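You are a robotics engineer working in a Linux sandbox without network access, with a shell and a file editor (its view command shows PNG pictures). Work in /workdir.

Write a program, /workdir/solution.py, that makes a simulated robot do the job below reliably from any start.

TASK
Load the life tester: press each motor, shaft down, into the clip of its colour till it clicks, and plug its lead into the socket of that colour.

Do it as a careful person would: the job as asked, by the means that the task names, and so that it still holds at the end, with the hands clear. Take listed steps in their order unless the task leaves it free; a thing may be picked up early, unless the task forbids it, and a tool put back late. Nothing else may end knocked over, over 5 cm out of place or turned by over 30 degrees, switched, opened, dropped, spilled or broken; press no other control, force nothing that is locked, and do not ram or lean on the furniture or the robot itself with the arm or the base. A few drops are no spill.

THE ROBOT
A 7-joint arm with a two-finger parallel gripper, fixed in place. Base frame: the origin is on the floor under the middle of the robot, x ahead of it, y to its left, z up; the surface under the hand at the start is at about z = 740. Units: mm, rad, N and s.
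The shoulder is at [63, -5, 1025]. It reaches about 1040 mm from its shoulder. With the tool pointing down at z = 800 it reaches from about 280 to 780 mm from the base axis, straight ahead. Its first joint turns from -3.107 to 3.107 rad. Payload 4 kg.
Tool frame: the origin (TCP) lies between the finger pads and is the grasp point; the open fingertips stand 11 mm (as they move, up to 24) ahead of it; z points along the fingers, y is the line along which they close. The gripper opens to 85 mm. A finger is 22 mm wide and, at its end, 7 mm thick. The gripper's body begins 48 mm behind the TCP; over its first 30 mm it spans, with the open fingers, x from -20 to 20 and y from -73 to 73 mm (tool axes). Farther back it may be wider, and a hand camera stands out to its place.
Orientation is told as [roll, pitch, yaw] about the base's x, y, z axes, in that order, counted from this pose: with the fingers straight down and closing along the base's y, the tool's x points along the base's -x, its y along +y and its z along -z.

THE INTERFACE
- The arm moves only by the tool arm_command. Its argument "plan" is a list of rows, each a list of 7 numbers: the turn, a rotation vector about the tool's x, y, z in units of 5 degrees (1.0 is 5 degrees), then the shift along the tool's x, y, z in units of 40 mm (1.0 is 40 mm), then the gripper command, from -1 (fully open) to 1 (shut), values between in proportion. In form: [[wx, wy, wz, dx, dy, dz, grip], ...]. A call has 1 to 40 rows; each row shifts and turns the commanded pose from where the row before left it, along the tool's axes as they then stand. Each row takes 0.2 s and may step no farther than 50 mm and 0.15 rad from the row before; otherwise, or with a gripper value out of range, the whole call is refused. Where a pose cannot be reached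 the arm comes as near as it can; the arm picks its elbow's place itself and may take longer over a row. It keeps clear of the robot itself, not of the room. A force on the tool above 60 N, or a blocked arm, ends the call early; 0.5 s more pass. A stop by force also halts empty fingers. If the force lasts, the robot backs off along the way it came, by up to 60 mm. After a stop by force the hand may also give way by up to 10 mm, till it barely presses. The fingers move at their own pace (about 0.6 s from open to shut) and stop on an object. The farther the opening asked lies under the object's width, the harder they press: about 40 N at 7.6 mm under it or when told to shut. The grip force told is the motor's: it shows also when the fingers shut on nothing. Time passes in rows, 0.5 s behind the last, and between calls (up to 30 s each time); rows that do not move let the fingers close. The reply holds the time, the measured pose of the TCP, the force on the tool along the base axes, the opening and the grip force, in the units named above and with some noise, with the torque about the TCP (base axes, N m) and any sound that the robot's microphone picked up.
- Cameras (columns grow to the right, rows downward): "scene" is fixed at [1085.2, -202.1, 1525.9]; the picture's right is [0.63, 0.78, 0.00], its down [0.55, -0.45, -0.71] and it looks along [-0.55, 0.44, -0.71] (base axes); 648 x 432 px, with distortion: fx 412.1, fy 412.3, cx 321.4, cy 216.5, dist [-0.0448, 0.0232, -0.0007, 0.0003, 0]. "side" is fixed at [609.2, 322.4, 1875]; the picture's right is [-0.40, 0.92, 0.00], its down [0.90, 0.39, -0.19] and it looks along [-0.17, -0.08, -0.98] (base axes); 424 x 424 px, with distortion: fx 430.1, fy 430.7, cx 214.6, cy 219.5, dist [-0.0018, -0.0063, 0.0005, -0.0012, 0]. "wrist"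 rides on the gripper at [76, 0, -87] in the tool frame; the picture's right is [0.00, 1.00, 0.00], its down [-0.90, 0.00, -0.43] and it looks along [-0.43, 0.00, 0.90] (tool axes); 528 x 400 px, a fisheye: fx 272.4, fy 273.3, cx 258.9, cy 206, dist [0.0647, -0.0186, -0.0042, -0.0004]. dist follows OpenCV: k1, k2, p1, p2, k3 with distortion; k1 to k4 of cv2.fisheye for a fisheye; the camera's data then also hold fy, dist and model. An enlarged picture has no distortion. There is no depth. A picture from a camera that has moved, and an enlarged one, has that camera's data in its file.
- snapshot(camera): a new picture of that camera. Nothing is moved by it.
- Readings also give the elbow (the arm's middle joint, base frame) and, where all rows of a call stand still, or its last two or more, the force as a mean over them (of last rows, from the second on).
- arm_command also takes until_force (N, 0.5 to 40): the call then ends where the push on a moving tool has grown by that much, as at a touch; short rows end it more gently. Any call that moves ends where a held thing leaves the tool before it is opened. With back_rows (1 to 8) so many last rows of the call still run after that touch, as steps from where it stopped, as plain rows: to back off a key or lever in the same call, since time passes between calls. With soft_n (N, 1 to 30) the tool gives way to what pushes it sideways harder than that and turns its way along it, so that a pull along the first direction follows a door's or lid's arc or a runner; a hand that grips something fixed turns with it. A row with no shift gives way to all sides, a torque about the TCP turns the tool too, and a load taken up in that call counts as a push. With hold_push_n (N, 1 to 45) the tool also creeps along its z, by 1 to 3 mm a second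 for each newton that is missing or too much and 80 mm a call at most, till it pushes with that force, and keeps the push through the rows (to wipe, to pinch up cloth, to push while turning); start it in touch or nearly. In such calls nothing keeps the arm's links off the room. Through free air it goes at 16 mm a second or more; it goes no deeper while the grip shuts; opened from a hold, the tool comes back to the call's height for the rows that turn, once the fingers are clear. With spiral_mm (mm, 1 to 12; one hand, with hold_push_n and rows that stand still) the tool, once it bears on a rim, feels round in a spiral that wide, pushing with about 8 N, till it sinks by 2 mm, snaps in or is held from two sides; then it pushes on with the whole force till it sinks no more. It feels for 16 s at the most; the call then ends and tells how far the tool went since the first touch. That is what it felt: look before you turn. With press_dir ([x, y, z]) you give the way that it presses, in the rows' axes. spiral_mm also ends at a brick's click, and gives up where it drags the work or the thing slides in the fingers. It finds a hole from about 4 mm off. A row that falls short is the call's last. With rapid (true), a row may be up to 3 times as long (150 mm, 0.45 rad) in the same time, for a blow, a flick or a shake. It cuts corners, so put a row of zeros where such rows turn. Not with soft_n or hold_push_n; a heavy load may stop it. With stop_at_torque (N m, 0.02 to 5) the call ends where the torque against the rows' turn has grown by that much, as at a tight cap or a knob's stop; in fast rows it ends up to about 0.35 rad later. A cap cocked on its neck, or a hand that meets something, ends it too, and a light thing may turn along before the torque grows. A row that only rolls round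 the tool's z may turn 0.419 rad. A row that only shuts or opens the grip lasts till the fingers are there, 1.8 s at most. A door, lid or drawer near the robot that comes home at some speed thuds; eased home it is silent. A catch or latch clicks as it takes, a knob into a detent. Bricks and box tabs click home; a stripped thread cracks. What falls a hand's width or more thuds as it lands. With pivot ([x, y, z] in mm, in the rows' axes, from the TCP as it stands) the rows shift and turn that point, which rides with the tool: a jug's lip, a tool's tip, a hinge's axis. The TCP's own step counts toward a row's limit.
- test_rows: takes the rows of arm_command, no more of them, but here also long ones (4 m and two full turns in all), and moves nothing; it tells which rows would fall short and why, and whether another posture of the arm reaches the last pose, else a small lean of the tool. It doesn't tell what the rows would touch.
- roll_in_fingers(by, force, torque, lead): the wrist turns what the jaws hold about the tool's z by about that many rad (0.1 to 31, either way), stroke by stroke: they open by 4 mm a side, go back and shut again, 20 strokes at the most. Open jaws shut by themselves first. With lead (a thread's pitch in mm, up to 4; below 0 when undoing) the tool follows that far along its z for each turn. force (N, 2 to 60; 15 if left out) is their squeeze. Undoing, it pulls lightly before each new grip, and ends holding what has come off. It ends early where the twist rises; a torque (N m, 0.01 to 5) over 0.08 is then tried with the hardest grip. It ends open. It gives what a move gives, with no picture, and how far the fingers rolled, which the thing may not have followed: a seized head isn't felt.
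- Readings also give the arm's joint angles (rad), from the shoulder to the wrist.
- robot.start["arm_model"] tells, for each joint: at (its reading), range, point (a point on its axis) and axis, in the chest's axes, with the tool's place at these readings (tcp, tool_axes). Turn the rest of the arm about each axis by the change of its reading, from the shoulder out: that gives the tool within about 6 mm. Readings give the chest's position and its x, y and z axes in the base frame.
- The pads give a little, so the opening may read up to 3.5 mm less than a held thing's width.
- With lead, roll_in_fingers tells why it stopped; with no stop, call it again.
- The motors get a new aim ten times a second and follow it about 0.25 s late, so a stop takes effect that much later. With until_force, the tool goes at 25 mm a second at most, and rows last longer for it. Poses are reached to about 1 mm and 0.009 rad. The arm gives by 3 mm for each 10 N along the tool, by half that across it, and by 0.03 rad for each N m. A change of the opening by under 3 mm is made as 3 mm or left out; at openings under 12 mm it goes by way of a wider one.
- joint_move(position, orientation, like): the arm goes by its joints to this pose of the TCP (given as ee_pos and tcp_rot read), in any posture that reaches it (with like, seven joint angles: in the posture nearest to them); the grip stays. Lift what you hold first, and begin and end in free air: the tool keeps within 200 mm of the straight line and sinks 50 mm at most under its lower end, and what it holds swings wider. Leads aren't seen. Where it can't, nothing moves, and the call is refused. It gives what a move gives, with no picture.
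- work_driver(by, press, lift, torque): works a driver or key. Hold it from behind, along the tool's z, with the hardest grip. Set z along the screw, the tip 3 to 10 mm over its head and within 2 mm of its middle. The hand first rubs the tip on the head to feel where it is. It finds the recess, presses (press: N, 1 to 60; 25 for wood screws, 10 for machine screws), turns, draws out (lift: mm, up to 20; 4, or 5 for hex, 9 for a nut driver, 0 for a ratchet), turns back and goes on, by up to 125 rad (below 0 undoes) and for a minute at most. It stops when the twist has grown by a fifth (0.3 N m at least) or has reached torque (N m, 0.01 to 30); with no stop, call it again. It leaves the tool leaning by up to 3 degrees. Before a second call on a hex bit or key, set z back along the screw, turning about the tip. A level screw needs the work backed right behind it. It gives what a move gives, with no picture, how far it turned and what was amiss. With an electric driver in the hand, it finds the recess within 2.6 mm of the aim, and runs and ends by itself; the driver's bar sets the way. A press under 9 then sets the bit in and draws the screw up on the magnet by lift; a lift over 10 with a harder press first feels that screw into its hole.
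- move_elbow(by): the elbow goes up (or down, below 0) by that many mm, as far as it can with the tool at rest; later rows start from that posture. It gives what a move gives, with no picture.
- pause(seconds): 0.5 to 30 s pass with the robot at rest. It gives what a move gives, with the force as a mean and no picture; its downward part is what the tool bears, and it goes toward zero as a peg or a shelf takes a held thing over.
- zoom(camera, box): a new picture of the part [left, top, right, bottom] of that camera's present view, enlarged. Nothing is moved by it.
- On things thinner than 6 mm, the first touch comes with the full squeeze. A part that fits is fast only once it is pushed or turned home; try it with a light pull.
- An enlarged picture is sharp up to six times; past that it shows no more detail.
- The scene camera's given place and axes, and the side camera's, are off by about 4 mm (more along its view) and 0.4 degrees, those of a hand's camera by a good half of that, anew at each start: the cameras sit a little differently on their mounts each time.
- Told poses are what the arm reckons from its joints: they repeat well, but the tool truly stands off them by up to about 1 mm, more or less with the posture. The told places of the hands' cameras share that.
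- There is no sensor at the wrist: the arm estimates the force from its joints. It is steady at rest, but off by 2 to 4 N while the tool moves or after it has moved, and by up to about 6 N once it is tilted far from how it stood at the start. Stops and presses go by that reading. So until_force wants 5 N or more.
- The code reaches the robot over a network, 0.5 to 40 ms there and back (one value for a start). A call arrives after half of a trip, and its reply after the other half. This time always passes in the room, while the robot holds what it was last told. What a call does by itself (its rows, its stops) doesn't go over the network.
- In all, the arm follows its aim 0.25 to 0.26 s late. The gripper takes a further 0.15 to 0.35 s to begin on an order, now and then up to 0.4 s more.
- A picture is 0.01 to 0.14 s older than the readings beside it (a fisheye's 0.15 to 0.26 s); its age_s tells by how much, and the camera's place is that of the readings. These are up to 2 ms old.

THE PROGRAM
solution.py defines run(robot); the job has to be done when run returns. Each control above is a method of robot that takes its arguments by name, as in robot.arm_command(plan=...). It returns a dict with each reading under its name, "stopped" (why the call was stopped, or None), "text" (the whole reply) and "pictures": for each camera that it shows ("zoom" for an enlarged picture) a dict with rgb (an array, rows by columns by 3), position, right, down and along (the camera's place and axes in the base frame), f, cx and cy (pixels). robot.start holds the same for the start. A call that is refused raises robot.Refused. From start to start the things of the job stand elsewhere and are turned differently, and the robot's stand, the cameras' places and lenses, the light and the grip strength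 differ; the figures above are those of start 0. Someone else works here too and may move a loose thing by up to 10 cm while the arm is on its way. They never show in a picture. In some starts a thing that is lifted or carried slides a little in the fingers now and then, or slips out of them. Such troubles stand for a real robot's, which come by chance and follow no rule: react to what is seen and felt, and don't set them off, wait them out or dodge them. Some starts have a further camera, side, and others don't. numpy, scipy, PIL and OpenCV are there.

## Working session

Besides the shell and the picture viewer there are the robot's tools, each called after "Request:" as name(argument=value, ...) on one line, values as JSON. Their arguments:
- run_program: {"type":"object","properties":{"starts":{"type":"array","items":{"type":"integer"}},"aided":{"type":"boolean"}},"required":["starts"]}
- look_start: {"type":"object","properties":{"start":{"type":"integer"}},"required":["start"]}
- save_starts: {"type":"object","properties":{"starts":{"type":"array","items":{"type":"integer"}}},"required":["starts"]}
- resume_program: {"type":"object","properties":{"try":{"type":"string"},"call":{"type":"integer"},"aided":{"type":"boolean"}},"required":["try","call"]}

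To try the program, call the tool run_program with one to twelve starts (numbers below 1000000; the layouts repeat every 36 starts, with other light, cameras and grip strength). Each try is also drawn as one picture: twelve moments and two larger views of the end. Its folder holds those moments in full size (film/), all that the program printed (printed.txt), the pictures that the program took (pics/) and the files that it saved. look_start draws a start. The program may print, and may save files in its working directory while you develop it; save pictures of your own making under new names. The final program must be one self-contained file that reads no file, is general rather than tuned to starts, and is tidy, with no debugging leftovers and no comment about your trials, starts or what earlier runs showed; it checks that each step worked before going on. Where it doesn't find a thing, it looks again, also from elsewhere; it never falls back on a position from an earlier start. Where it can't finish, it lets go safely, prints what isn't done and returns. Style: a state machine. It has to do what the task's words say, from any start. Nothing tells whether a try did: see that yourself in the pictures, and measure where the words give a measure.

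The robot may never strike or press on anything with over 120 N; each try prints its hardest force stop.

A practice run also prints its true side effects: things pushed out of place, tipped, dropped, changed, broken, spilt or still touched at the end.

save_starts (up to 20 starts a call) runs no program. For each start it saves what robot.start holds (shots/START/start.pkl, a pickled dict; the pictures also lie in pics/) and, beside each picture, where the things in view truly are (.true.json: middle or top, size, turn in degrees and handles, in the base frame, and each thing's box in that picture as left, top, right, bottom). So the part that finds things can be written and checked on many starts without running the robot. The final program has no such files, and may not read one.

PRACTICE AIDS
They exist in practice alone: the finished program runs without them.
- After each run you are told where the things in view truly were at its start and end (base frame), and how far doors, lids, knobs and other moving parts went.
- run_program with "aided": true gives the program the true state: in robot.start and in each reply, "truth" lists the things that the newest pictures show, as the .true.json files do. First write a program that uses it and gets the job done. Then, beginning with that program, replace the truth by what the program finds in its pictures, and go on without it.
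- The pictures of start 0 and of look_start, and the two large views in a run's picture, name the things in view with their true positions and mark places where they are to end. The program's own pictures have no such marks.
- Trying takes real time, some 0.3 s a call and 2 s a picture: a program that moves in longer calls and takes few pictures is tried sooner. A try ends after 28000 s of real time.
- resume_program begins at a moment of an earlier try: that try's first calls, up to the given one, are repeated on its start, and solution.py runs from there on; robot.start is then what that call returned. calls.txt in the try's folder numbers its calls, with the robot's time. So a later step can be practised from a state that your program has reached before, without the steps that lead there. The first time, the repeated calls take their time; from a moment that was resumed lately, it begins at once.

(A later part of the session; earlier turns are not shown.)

Request:
run_program(starts=[0,1,3,4,5,6,7,8,9,10,11,12], aided=true)

```text
start 0: the program ran to its end; ended at 62 s after 39 calls; force stops 0; side effects: none; picture: runs/015_start0/film.png
truly, at the start (base frame, mm): motor lead middle [442.0, 634.0, 749.0]; red test motor middle [443.0, 686.0, 752.0], turned -8.0 degrees; red-banded plug middle [451.0, 565.0, 746.0], turned -43.0 degrees; motor lead middle [726.0, 103.0, 751.0]; yellow test motor middle [683.0, 53.0, 752.0], turned -59.0 degrees; yellow-banded plug middle [796.0, 176.0, 746.0], turned -73.0 degrees; motor lead middle [386.0, 353.0, 745.0]; green test motor middle [394.0, 330.0, 752.0], turned 67.0 degrees; green-banded plug middle [402.0, 451.0, 746.0], turned -23.0 degrees; motor lead middle [801.0, 3.0, 745.0];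 blue test motor middle [770.0, -36.0, 752.0], turned 35.0 degrees; blue-banded plug middle [882.0, 89.0, 746.0], turned -46.0 degrees; motor lead middle [272.0, 536.0, 744.0]; orange test motor middle [238.0, 496.0, 752.0], turned 71.0 degrees; orange-banded plug middle [351.0, 619.0, 746.0], turned -51.0 degrees; motor lead middle [773.0, 28.0, 743.0]
truly, at the end (base frame, mm): motor lead middle [442.0, 634.0, 749.0]; red test motor middle [443.0, 686.0, 752.0], turned -8.0 degrees; red-banded plug middle [451.0, 565.0, 746.0], turned -43.0 degrees; motor lead middle [726.0, 103.0, 751.0]; yellow test motor middle [683.0, 53.0, 752.0], turned -59.0 degrees; yellow-banded plug middle [796.0, 176.0, 746.0], turned -73.0 degrees; motor lead middle [386.0, 353.0, 745.0]; green test motor middle [394.0, 330.0, 752.0], turned 67.0 degrees; green-banded plug middle [402.0, 451.0, 746.0], turned -23.0 degrees; motor lead middle [801.0, 3.0, 745.0]; blue test motor middle [770.0, -36.0, 752.0], turned 35.0 degrees; blue-banded plug middle [882.0, 89.0, 746.0], turned -46.0 degrees; motor lead middle [272.0, 536.0, 744.0]; orange test motor middle [238.0, 496.0, 752.0], turned 71.0 degrees; orange-banded plug middle [351.0, 619.0, 746.0], turned -51.0 degrees; motor lead middle [773.0, 28.0, 743.0]

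start 1: the program ran to its end; ended at 56 s after 36 calls; force stops 0; side effects: none; picture: runs/015_start1/film.png
truly, at the start (base frame, mm): motor lead middle [480.0, 229.0, 747.0]; red test motor middle [472.0, 119.0, 752.0], turned -130.0 degrees; red-banded plug middle [554.0, 310.0, 746.0], turned -94.0 degrees; motor lead middle [673.0, -249.0, 748.0]; yellow test motor middle [743.0, -227.0, 752.0], turned -20.0 degrees; yellow-banded plug middle [707.0, -240.0, 746.0], turned -119.0 degrees; motor lead middle [518.0, 264.0, 744.0]; green test motor middle [465.0, 261.0, 752.0], turned -6.0 degrees; green-banded plug middle [636.0, 268.0, 746.0], turned -84.0 degrees; motor lead middle [519.0, -362.0, 743.0]; blue test motor middle [463.0, -353.0, 752.0], turned 18.0 degrees; blue-banded plug middle [637.0, -364.0, 746.0], turned -67.0 degrees; motor lead middle [513.0, 395.0, 746.0]; orange test motor middle [455.0, 390.0, 752.0], turned 97.0 degrees; orange-banded plug middle [637.0, 388.0, 746.0], turned -87.0 degrees; motor lead middle [513.0, -297.0, 749.0]
truly, at the end (base frame, mm): motor lead middle [480.0, 229.0, 747.0]; red test motor middle [472.0, 119.0, 752.0], turned -130.0 degrees; red-banded plug middle [554.0, 310.0, 746.0], turned -94.0 degrees; motor lead middle [673.0, -249.0, 748.0]; yellow test motor middle [743.0, -227.0, 752.0], turned -20.0 degrees; yellow-banded plug middle [707.0, -240.0, 746.0], turned -119.0 degrees; motor lead middle [518.0, 264.0, 744.0]; green test motor middle [465.0, 261.0, 752.0], turned -6.0 degrees; green-banded plug middle [636.0, 268.0, 746.0], turned -84.0 degrees; motor lead middle [519.0, -362.0, 743.0]; blue test motor middle [463.0, -353.0, 752.0], turned 18.0 degrees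; blue-banded plug middle [637.0, -364.0, 746.0], turned -67.0 degrees; motor lead middle [513.0, 395.0, 746.0]; orange test motor middle [455.0, 390.0, 752.0], turned 97.0 degrees; orange-banded plug middle [637.0, 388.0, 746.0], turned -87.0 degrees; motor lead middle [513.0, -297.0, 749.0]

start 3: the program ran to its end; ended at 59 s after 36 calls; force stops 0; side effects: none; picture: runs/015_start3/film.png
truly, at the start (base frame, mm): motor lead middle [713.0, 283.0, 747.0]; red test motor middle [740.0, 360.0, 752.0], turned 52.0 degrees; red-banded plug middle [733.0, 228.0, 746.0], turned -79.0 degrees; motor lead middle [516.0, -355.0, 743.0]; yellow test motor middle [456.0, -346.0, 752.0], turned 140.0 degrees; yellow-banded plug middle [637.0, -341.0, 746.0], turned -90.0 degrees; motor lead middle [515.0, 180.0, 746.0]; green test motor middle [456.0, 166.0, 752.0], turned -85.0 degrees; green-banded plug middle [637.0, 171.0, 746.0], turned -116.0 degrees; motor lead middle [506.0, -452.0, 745.0]; blue test motor middle [455.0, -461.0, 753.0], turned 99.0 degrees; blue-banded plug middle [607.0, -419.0, 746.0], turned -71.0 degrees; motor lead middle [585.0, 138.0, 750.0]; orange test motor middle [531.0, 75.0, 752.0], turned 99.0 degrees; orange-banded plug middle [681.0, 190.0, 746.0], turned -104.0 degrees; motor lead middle [552.0, -435.0, 749.0]
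truly, at the end (base frame, mm): motor lead middle [713.0, 283.0, 747.0]; red test motor middle [740.0, 360.0, 752.0], turned 52.0 degrees; red-banded plug middle [733.0, 228.0, 746.0], turned -79.0 degrees; motor lead middle [516.0, -355.0, 743.0]; yellow test motor middle [456.0, -346.0, 752.0], turned 140.0 degrees; yellow-banded plug middle [637.0, -341.0, 746.0], turned -90.0 degrees; motor lead middle [515.0, 180.0, 746.0]; green test motor middle [456.0, 166.0, 752.0], turned -85.0 degrees; green-banded plug middle [637.0, 171.0, 746.0], turned -116.0 degrees; motor lead middle [506.0, -452.0, 745.0]; blue test motor middle [455.0, -461.0, 753.0], turned 99.0 degrees; blue-banded plug middle [607.0, -419.0, 746.0], turned -71.0 degrees; motor lead middle [585.0, 138.0, 750.0]; orange test motor middle [531.0, 75.0, 752.0], turned 99.0 degrees; orange-banded plug middle [681.0, 190.0, 746.0], turned -104.0 degrees; motor lead middle [552.0, -435.0, 749.0]

start 4: the program crashed; ended at 0 s after 0 calls; force stops 0; side effects: none; picture: runs/015_start4/film.png
truly, at the start (base frame, mm): motor lead middle [438.0, 146.0, 744.0]; red test motor middle [465.0, 226.0, 752.0], turned 98.0 degrees; red-banded plug middle [466.0, 41.0, 746.0], turned -120.0 degrees; motor lead middle [519.0, -440.0, 745.0]; yellow test motor middle [466.0, -451.0, 752.0], turned -27.0 degrees; yellow-banded plug middle [637.0, -439.0, 746.0], turned -113.0 degrees; motor lead middle [631.0, 120.0, 744.0]; green test motor middle [730.0, 116.0, 752.0], turned 86.0 degrees; green-banded plug middle [645.0, 56.0, 746.0], turned -116.0 degrees; motor lead middle [547.0, -576.0, 746.0]; blue test motor middle [471.0, -557.0, 752.0], turned -46.0 degrees; blue-banded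 plug middle [637.0, -561.0, 746.0], turned -89.0 degrees; motor lead middle [519.0, 23.0, 743.0]; orange test motor middle [504.0, -51.0, 752.0], turned -158.0 degrees; orange-banded plug middle [540.0, 133.0, 746.0], turned -77.0 degrees; motor lead middle [734.0, -468.0, 745.0]
truly, at the end (base frame, mm): motor lead middle [438.0, 146.0, 744.0]; red test motor middle [465.0, 226.0, 752.0], turned 98.0 degrees; red-banded plug middle [466.0, 41.0, 746.0], turned -120.0 degrees; motor lead middle [519.0, -440.0, 745.0]; yellow test motor middle [466.0, -451.0, 752.0], turned -27.0 degrees; yellow-banded plug middle [637.0, -439.0, 746.0], turned -113.0 degrees; motor lead middle [631.0, 120.0, 744.0]; green test motor middle [730.0, 116.0, 752.0], turned 86.0 degrees; green-banded plug middle [645.0, 56.0, 746.0], turned -116.0 degrees; motor lead middle [547.0, -576.0, 746.0]; blue test motor middle [471.0, -557.0, 752.0], turned -46.0 degrees; blue-banded plug middle [637.0, -561.0, 746.0], turned -89.0 degrees; motor lead middle [519.0, 23.0, 743.0]; orange test motor middle [504.0, -51.0, 752.0], turned -158.0 degrees; orange-banded plug middle [540.0, 133.0, 746.0], turned -77.0 degrees; motor lead middle [734.0, -468.0, 745.0]
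Traceback (most recent call last):
  File "solution.py", line 722, in run
    try: _run(s)
         ~~~~^^^
  File "solution.py", line 694, in run
    V=[A.look(T.p,380,460)]
       ~~~~~~^^^^^^^^^^^^^
  File "solution.py", line 679, in look
    station = station_with(point - ray * distance, angles, self.camera)
  File "solution.py", line 514, in station_with
    station[:3] = point - axes_at(station) @ held
                          ~~~~~~~~~~~~~~~~~^~~~~~
ValueError: matmul: Input operand 1 does not have enough dimensions (has 0, gufunc core with signature (n?,k),(k,m?)->(n?,m?) requires 1)

start 5: the program ran to its end; ended at 60 s after 36 calls; force stops 0; side effects: none; picture: runs/015_start5/film.png
truly, at the start (base frame, mm): motor lead middle [445.0, 115.0, 744.0]; red test motor middle [421.0, 9.0, 752.0], turned -41.0 degrees; red-banded plug middle [518.0, 177.0, 746.0], turned -67.0 degrees; motor lead middle [564.0, -406.0, 745.0]; yellow test motor middle [518.0, -471.0, 752.0], turned -138.0 degrees; yellow-banded plug middle [632.0, -322.0, 746.0], turned -93.0 degrees; motor lead middle [444.0, 281.0, 762.0]; green test motor middle [423.0, 364.0, 754.0], turned 148.0 degrees; green-banded plug middle [413.0, 165.0, 748.0], turned -87.0 degrees; motor lead middle [573.0, -422.0, 744.0]; blue test motor middle [518.0, -418.0, 752.0], turned 15.0 degrees; blue-banded plug middle [687.0, -414.0, 746.0], turned -60.0 degrees; motor lead middle [569.0, 331.0, 745.0]; orange test motor middle [519.0, 330.0, 752.0], turned -10.0 degrees; orange-banded plug middle [687.0, 337.0, 746.0], turned -77.0 degrees; motor lead middle [563.0, -362.0, 744.0]
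truly, at the end (base frame, mm): motor lead middle [445.0, 115.0, 744.0]; red test motor middle [421.0, 9.0, 752.0], turned -41.0 degrees; red-banded plug middle [518.0, 177.0, 746.0], turned -67.0 degrees; motor lead middle [564.0, -406.0, 745.0]; yellow test motor middle [518.0, -471.0, 752.0], turned -138.0 degrees; yellow-banded plug middle [632.0, -322.0, 746.0], turned -93.0 degrees; motor lead middle [444.0, 281.0, 762.0]; green test motor middle [423.0, 364.0, 754.0], turned 148.0 degrees; green-banded plug middle [413.0, 165.0, 748.0], turned -87.0 degrees; motor lead middle [573.0, -422.0, 744.0]; blue test motor middle [518.0, -418.0, 752.0], turned 15.0 degrees; blue-banded plug middle [687.0, -414.0, 746.0], turned -60.0 degrees; motor lead middle [569.0, 331.0, 745.0]; orange test motor middle [519.0, 330.0, 752.0], turned -10.0 degrees; orange-banded plug middle [687.0, 337.0, 746.0], turned -77.0 degrees; motor lead middle [563.0, -362.0, 744.0]

start 6: the program ran to its end; ended at 58 s after 36 calls; force stops 0; side effects: none; picture: runs/015_start6/film.png
truly, at the start (base frame, mm): motor lead middle [607.0, 32.0, 744.0]; red test motor middle [478.0, 22.0, 752.0], turned -66.0 degrees; red-banded plug middle [730.0, 19.0, 746.0], turned -125.0 degrees; motor lead middle [488.0, -451.0, 745.0]; yellow test motor middle [467.0, -392.0, 753.0], turned 88.0 degrees; yellow-banded plug middle [581.0, -513.0, 746.0], turned -76.0 degrees; motor lead middle [492.0, 0.0, 745.0]; green test motor middle [455.0, -32.0, 752.0], turned 111.0 degrees; green-banded plug middle [607.0, 16.0, 746.0], turned -115.0 degrees; motor lead middle [629.0, -638.0, 747.0]; blue test motor middle [690.0, -687.0, 752.0], turned 38.0 degrees; blue-banded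 plug middle [645.0, -696.0, 746.0], turned -119.0 degrees; motor lead middle [644.0, 66.0, 746.0]; orange test motor middle [633.0, -50.0, 752.0], turned -19.0 degrees; orange-banded plug middle [720.0, 110.0, 746.0], turned -102.0 degrees; motor lead middle [519.0, -605.0, 751.0]
truly, at the end (base frame, mm): motor lead middle [607.0, 32.0, 744.0]; red test motor middle [478.0, 22.0, 752.0], turned -66.0 degrees; red-banded plug middle [730.0, 19.0, 746.0], turned -125.0 degrees; motor lead middle [488.0, -451.0, 745.0]; yellow test motor middle [467.0, -392.0, 753.0], turned 88.0 degrees; yellow-banded plug middle [581.0, -513.0, 746.0], turned -76.0 degrees; motor lead middle [492.0, 0.0, 745.0]; green test motor middle [455.0, -32.0, 752.0], turned 111.0 degrees; green-banded plug middle [607.0, 16.0, 746.0], turned -115.0 degrees; motor lead middle [629.0, -638.0, 747.0]; blue test motor middle [690.0, -687.0, 752.0], turned 38.0 degrees; blue-banded plug middle [645.0, -696.0, 746.0], turned -119.0 degrees; motor lead middle [644.0, 66.0, 746.0]; orange test motor middle [633.0, -50.0, 752.0], turned -19.0 degrees; orange-banded plug middle [720.0, 110.0, 746.0], turned -102.0 degrees; motor lead middle [519.0, -605.0, 751.0]

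start 7: the program ran to its end; ended at 56 s after 36 calls; force stops 0; side effects: none; picture: runs/015_start7/film.png
truly, at the start (base frame, mm): motor lead middle [520.0, 149.0, 743.0]; red test motor middle [473.0, 133.0, 752.0], turned -10.0 degrees; red-banded plug middle [628.0, 131.0, 746.0], turned -100.0 degrees; motor lead middle [543.0, -447.0, 752.0]; yellow test motor middle [469.0, -435.0, 752.0], turned 118.0 degrees; yellow-banded plug middle [637.0, -438.0, 746.0], turned -113.0 degrees; motor lead middle [514.0, 85.0, 745.0]; green test motor middle [455.0, 72.0, 752.0], turned 83.0 degrees; green-banded plug middle [637.0, 71.0, 746.0], turned -108.0 degrees; motor lead middle [615.0, -642.0, 768.0]; blue test motor middle [579.0, -689.0, 752.0], turned -59.0 degrees; blue-banded plug middle [665.0, -609.0, 746.0], turned -105.0 degrees; motor lead middle [377.0, 76.0, 756.0]; orange test motor middle [354.0, 156.0, 754.0], turned 158.0 degrees; orange-banded plug middle [389.0, -40.0, 747.0], turned -158.0 degrees; motor lead middle [444.0, -554.0, 755.0]
truly, at the end (base frame, mm): motor lead middle [520.0, 149.0, 743.0]; red test motor middle [473.0, 133.0, 752.0], turned -10.0 degrees; red-banded plug middle [628.0, 131.0, 746.0], turned -100.0 degrees; motor lead middle [543.0, -447.0, 752.0]; yellow test motor middle [469.0, -435.0, 752.0], turned 118.0 degrees; yellow-banded plug middle [637.0, -438.0, 746.0], turned -113.0 degrees; motor lead middle [514.0, 85.0, 745.0]; green test motor middle [455.0, 72.0, 752.0], turned 83.0 degrees; green-banded plug middle [637.0, 71.0, 746.0], turned -108.0 degrees; motor lead middle [615.0, -642.0, 768.0]; blue test motor middle [579.0, -689.0, 752.0], turned -59.0 degrees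; blue-banded plug middle [665.0, -609.0, 746.0], turned -105.0 degrees; motor lead middle [377.0, 76.0, 756.0]; orange test motor middle [354.0, 156.0, 754.0], turned 158.0 degrees; orange-banded plug middle [389.0, -40.0, 747.0], turned -158.0 degrees; motor lead middle [444.0, -554.0, 755.0]

start 8: the program ran to its end; ended at 60 s after 36 calls; force stops 0; side effects: none; picture: runs/015_start8/film.png
truly, at the start (base frame, mm): motor lead middle [283.0, -87.0, 713.0]; red test motor middle [384.0, -98.0, 752.0], turned -73.0 degrees; red-banded plug middle [252.0, -82.0, 610.0], turned -147.0 degrees; motor lead middle [547.0, -559.0, 749.0]; yellow test motor middle [472.0, -541.0, 752.0], turned -74.0 degrees; yellow-banded plug middle [637.0, -539.0, 746.0], turned -110.0 degrees; motor lead middle [535.0, -27.0, 744.0]; green test motor middle [472.0, -31.0, 752.0], turned -73.0 degrees; green-banded plug middle [637.0, -32.0, 746.0], turned -82.0 degrees; motor lead middle [673.0, -521.0, 746.0]; blue test motor middle [718.0, -494.0, 752.0], turned -64.0 degrees; blue-banded plug middle [656.0, -587.0, 746.0], turned -107.0 degrees; motor lead middle [513.0, 90.0, 744.0]; orange test motor middle [458.0, 84.0, 752.0], turned -63.0 degrees; orange-banded plug middle [637.0, 89.0, 746.0], turned -94.0 degrees; motor lead middle [419.0, -480.0, 744.0]
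truly, at the end (base frame, mm): motor lead middle [283.0, -87.0, 713.0]; red test motor middle [384.0, -98.0, 752.0], turned -73.0 degrees; red-banded plug middle [252.0, -82.0, 610.0], turned -147.0 degrees; motor lead middle [547.0, -559.0, 749.0]; yellow test motor middle [472.0, -541.0, 752.0], turned -74.0 degrees; yellow-banded plug middle [637.0, -539.0, 746.0], turned -110.0 degrees; motor lead middle [535.0, -27.0, 744.0]; green test motor middle [472.0, -31.0, 752.0], turned -73.0 degrees; green-banded plug middle [637.0, -32.0, 746.0], turned -82.0 degrees; motor lead middle [673.0, -521.0, 746.0]; blue test motor middle [718.0, -494.0, 752.0], turned -64.0 degrees; blue-banded plug middle [656.0, -587.0, 746.0], turned -107.0 degrees; motor lead middle [513.0, 90.0, 744.0]; orange test motor middle [458.0, 84.0, 752.0], turned -63.0 degrees; orange-banded plug middle [637.0, 89.0, 746.0], turned -94.0 degrees; motor lead middle [419.0, -480.0, 744.0]

start 9: the program ran to its end; ended at 58 s after 36 calls; force stops 0; side effects: none; picture: runs/015_start9/film.png
truly, at the start (base frame, mm): motor lead middle [709.0, 306.0, 747.0]; red test motor middle [786.0, 341.0, 752.0], turned 3.0 degrees; red-banded plug middle [689.0, 359.0, 746.0], turned -69.0 degrees; motor lead middle [715.0, -73.0, 752.0]; yellow test motor middle [658.0, -117.0, 752.0], turned 51.0 degrees; yellow-banded plug middle [815.0, -9.0, 747.0], turned 50.0 degrees; motor lead middle [521.0, 362.0, 744.0]; green test motor middle [468.0, 362.0, 753.0], turned 13.0 degrees; green-banded plug middle [637.0, 368.0, 746.0], turned -80.0 degrees; motor lead middle [520.0, -231.0, 745.0]; blue test motor middle [458.0, -255.0, 752.0], turned 58.0 degrees; blue-banded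 plug middle [638.0, -257.0, 746.0], turned -127.0 degrees; motor lead middle [708.0, 449.0, 748.0]; orange test motor middle [789.0, 438.0, 752.0], turned -78.0 degrees; orange-banded plug middle [708.0, 396.0, 746.0], turned -96.0 degrees; motor lead middle [654.0, -208.0, 745.0]
truly, at the end (base frame, mm): motor lead middle [709.0, 306.0, 747.0]; red test motor middle [786.0, 341.0, 752.0], turned 3.0 degrees; red-banded plug middle [689.0, 359.0, 746.0], turned -69.0 degrees; motor lead middle [715.0, -73.0, 752.0]; yellow test motor middle [658.0, -117.0, 752.0], turned 51.0 degrees; yellow-banded plug middle [815.0, -9.0, 747.0], turned 50.0 degrees; motor lead middle [521.0, 362.0, 744.0]; green test motor middle [468.0, 362.0, 753.0], turned 13.0 degrees; green-banded plug middle [637.0, 368.0, 746.0], turned -80.0 degrees; motor lead middle [520.0, -231.0, 745.0]; blue test motor middle [458.0, -255.0, 752.0], turned 58.0 degrees; blue-banded plug middle [638.0, -257.0, 746.0], turned -127.0 degrees; motor lead middle [708.0, 449.0, 748.0]; orange test motor middle [789.0, 438.0, 752.0], turned -78.0 degrees; orange-banded plug middle [708.0, 396.0, 746.0], turned -96.0 degrees; motor lead middle [654.0, -208.0, 745.0]

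start 10: the program ran to its end; ended at 59 s after 36 calls; force stops 0; side effects: none; picture: runs/015_start10/film.png
truly, at the start (base frame, mm): motor lead middle [438.0, 462.0, 745.0]; red test motor middle [492.0, 417.0, 752.0], turned -172.0 degrees; red-banded plug middle [406.0, 568.0, 746.0], turned -45.0 degrees; motor lead middle [757.0, 111.0, 743.0]; yellow test motor middle [706.0, 79.0, 752.0], turned 162.0 degrees; yellow-banded plug middle [833.0, 208.0, 746.0], turned -38.0 degrees; motor lead middle [393.0, 476.0, 743.0]; green test motor middle [343.0, 441.0, 752.0], turned 142.0 degrees; green-banded plug middle [474.0, 568.0, 746.0], turned -22.0 degrees; motor lead middle [833.0, 42.0, 745.0]; blue test motor middle [805.0, -1.0, 752.0], turned 29.0 degrees; blue-banded plug middle [917.0, 126.0, 746.0], turned -62.0 degrees; motor lead middle [344.0, 390.0, 751.0]; orange test motor middle [379.0, 266.0, 752.0], turned 15.0 degrees; orange-banded plug middle [309.0, 499.0, 746.0], turned -44.0 degrees; motor lead middle [762.0, 122.0, 747.0]
truly, at the end (base frame, mm): motor lead middle [438.0, 462.0, 745.0]; red test motor middle [492.0, 417.0, 752.0], turned -172.0 degrees; red-banded plug middle [406.0, 568.0, 746.0], turned -45.0 degrees; motor lead middle [757.0, 111.0, 743.0]; yellow test motor middle [706.0, 79.0, 752.0], turned 162.0 degrees; yellow-banded plug middle [833.0, 208.0, 746.0], turned -38.0 degrees; motor lead middle [393.0, 476.0, 743.0]; green test motor middle [343.0, 441.0, 752.0], turned 142.0 degrees; green-banded plug middle [474.0, 568.0, 746.0], turned -22.0 degrees; motor lead middle [833.0, 42.0, 745.0]; blue test motor middle [805.0, -1.0, 752.0], turned 29.0 degrees; blue-banded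 plug middle [917.0, 126.0, 746.0], turned -62.0 degrees; motor lead middle [344.0, 390.0, 751.0]; orange test motor middle [379.0, 266.0, 752.0], turned 15.0 degrees; orange-banded plug middle [309.0, 499.0, 746.0], turned -44.0 degrees; motor lead middle [762.0, 122.0, 747.0]

start 11: the program ran to its end; ended at 62 s after 39 calls; force stops 0; side effects: none; picture: runs/015_start11/film.png
truly, at the start (base frame, mm): motor lead middle [505.0, -6.0, 746.0]; red test motor middle [422.0, 29.0, 752.0], turned -74.0 degrees; red-banded plug middle [587.0, 26.0, 746.0], turned -62.0 degrees; motor lead middle [467.0, -460.0, 745.0]; yellow test motor middle [431.0, -418.0, 752.0], turned 31.0 degrees; yellow-banded plug middle [542.0, -548.0, 746.0], turned -101.0 degrees; motor lead middle [317.0, -14.0, 758.0]; green test motor middle [358.0, -100.0, 752.0], turned -84.0 degrees; green-banded plug middle [280.0, 97.0, 748.0], turned 115.0 degrees; motor lead middle [473.0, -670.0, 744.0]; blue test motor middle [419.0, -667.0, 752.0], turned 28.0 degrees; blue-banded plug middle [587.0, -663.0, 746.0], turned -71.0 degrees; motor lead middle [376.0, -25.0, 744.0]; orange test motor middle [366.0, -155.0, 752.0], turned -7.0 degrees; orange-banded plug middle [387.0, 87.0, 746.0], turned -61.0 degrees; motor lead middle [477.0, -615.0, 751.0]
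truly, at the end (base frame, mm): motor lead middle [505.0, -6.0, 746.0]; red test motor middle [422.0, 29.0, 752.0], turned -74.0 degrees; red-banded plug middle [587.0, 26.0, 746.0], turned -62.0 degrees; motor lead middle [467.0, -460.0, 745.0]; yellow test motor middle [431.0, -418.0, 752.0], turned 31.0 degrees; yellow-banded plug middle [542.0, -548.0, 746.0], turned -101.0 degrees; motor lead middle [317.0, -14.0, 758.0]; green test motor middle [358.0, -100.0, 752.0], turned -84.0 degrees; green-banded plug middle [280.0, 97.0, 748.0], turned 115.0 degrees; motor lead middle [473.0, -670.0, 744.0]; blue test motor middle [419.0, -667.0, 752.0], turned 28.0 degrees; blue-banded plug middle [587.0, -663.0, 746.0], turned -71.0 degrees; motor lead middle [376.0, -25.0, 744.0]; orange test motor middle [366.0, -155.0, 752.0], turned -7.0 degrees; orange-banded plug middle [387.0, 87.0, 746.0], turned -61.0 degrees; motor lead middle [477.0, -615.0, 751.0]

start 12: the program ran to its end; ended at 65 s after 36 calls; force stops 0; side effects: none; picture: runs/015_start12/film.png
truly, at the start (base frame, mm): motor lead middle [481.0, -15.0, 747.0]; red test motor middle [415.0, -13.0, 752.0], turned 7.0 degrees; red-banded plug middle [588.0, -23.0, 746.0], turned -79.0 degrees; motor lead middle [491.0, -601.0, 749.0]; yellow test motor middle [477.0, -540.0, 752.0], turned 26.0 degrees; yellow-banded plug middle [574.0, -573.0, 746.0], turned -68.0 degrees; motor lead middle [383.0, -136.0, 750.0]; green test motor middle [382.0, -209.0, 752.0], turned -132.0 degrees; green-banded plug middle [459.0, -92.0, 746.0], turned -75.0 degrees; motor lead middle [464.0, -703.0, 745.0]; blue test motor middle [406.0, -709.0, 752.0], turned 91.0 degrees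; blue-banded plug middle [587.0, -710.0, 746.0], turned -103.0 degrees; motor lead middle [613.0, -55.0, 747.0]; orange test motor middle [635.0, -110.0, 753.0], turned -112.0 degrees; orange-banded plug middle [644.0, -4.0, 746.0], turned -107.0 degrees; motor lead middle [450.0, -643.0, 746.0]
truly, at the end (base frame, mm): motor lead middle [481.0, -15.0, 747.0]; red test motor middle [415.0, -13.0, 752.0], turned 7.0 degrees; red-banded plug middle [588.0, -23.0, 746.0], turned -79.0 degrees; motor lead middle [491.0, -601.0, 749.0]; yellow test motor middle [477.0, -540.0, 752.0], turned 26.0 degrees; yellow-banded plug middle [574.0, -573.0, 746.0], turned -68.0 degrees; motor lead middle [383.0, -136.0, 750.0]; green test motor middle [382.0, -209.0, 752.0], turned -132.0 degrees; green-banded plug middle [459.0, -92.0, 746.0], turned -75.0 degrees; motor lead middle [464.0, -703.0, 745.0]; blue test motor middle [406.0, -709.0, 752.0], turned 91.0 degrees; blue-banded plug middle [587.0, -710.0, 746.0], turned -103.0 degrees; motor lead middle [613.0, -55.0, 747.0]; orange test motor middle [635.0, -110.0, 753.0], turned -112.0 degrees; orange-banded plug middle [644.0, -4.0, 746.0], turned -107.0 degrees; motor lead middle [450.0, -643.0, 746.0]
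```

```bash
cd /workdir && ls src && wc -l src/* && cat dev.py
```

```text
a_base.py
b_shapes.py
c_view.py
d_find.py
e_arm.py
z_log.py
   76 src/a_base.py
  124 src/b_shapes.py
  192 src/c_view.py
   95 src/d_find.py
  202 src/e_arm.py
   20 src/z_log.py
  709 total
import pickle, glob, os, sys, json, time
from PIL import Image
for _f in sorted(glob.glob('/workdir/src/[a-y]_*.py')): exec(compile(open(_f).read(),_f,'exec'))
np.set_printoptions(precision=2,suppress=True,linewidth=200)
LAY=list(range(16))+[52]+list(range(17,36))
def load(s): return pickle.load(open(f'/workdir/shots/{s}/start.pkl','rb'))
def tool_of(r): return Pose(r['ee_pos'],Rot.from_euler('xyz',r['tcp_rot']).as_matrix()@np.diag([-1.,1,-1]))
def img(v,g=0.8): return (255*v.rgb**g).astype(np.uint8).copy()
def show(v,shape,pose,im=None,col=(255,0,255),k=1):
    im=img(v) if im is None else im
    pts=seen_outline(v,shape,pose)[0]
    for u in v.project(pose(pts)) if len(pts) else []:
        cv2.circle(im,tuple(np.round(((u+.5)*k-.5)*16).astype(int)),12,col,-1,cv2.LINE_AA,4)
    return im
def sheet(ims, cols, path='/workdir/tmp/a.png', labels=None, size=None):
    if size: ims=[cv2.resize(i,(size,int(size*i.shape[0]/i.shape[1])),interpolation=cv2.INTER_AREA) for i in ims]
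    h=max(i.shape[0] for i in ims); w=max(i.shape[1] for i in ims)
    rows=(len(ims)+cols-1)//cols
    out=np.zeros((rows*h,cols*w,3),np.uint8)
    for k,i in enumerate(ims):
        r,c=divmod(k,cols); out[r*h:r*h+i.shape[0],c*w:c*w+i.shape[1]]=i
        if labels is not None:
            for col,t in (((0,0,0),3),((255,255,0),1)): cv2.putText(out,str(labels[k]),(c*w+3,r*h+14),cv2.FONT_HERSHEY_SIMPLEX,0.45,col,t,cv2.LINE_AA)
    Image.fromarray(out).save(path)
def readlog(run):
    L=pickle.load(open(glob.glob(f'/workdir/runs/{run}*/log.pkl')[0] if not os.path.isdir(f'/workdir/runs/{run}') else f'/workdir/runs/{run}/log.pkl','rb'))
    for n,kw,r in L:
        if isinstance(r,dict):
            for p in r.get('pictures',{}).values(): p['rgb']=cv2.imdecode(p['rgb'],1)
    return L
def views(L):
    st=L[0][2]; T=tool_in(st); cam=camera_place(View(st['pictures']['wrist'],T(CAMERA)),T); out=[]
    for k,(n,kw,r) in enumerate(L):
        if not isinstance(r,dict): continue
        if 'ee_pos' in r: last=r
        if n=='zoom' and kw['camera']=='wrist':
            T=tool_in(last); v=View(r['pictures']['zoom'],T(cam),T,last['width']); v.k=k; v.truth=r.get('truth'); out.append(v)
    return out
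```

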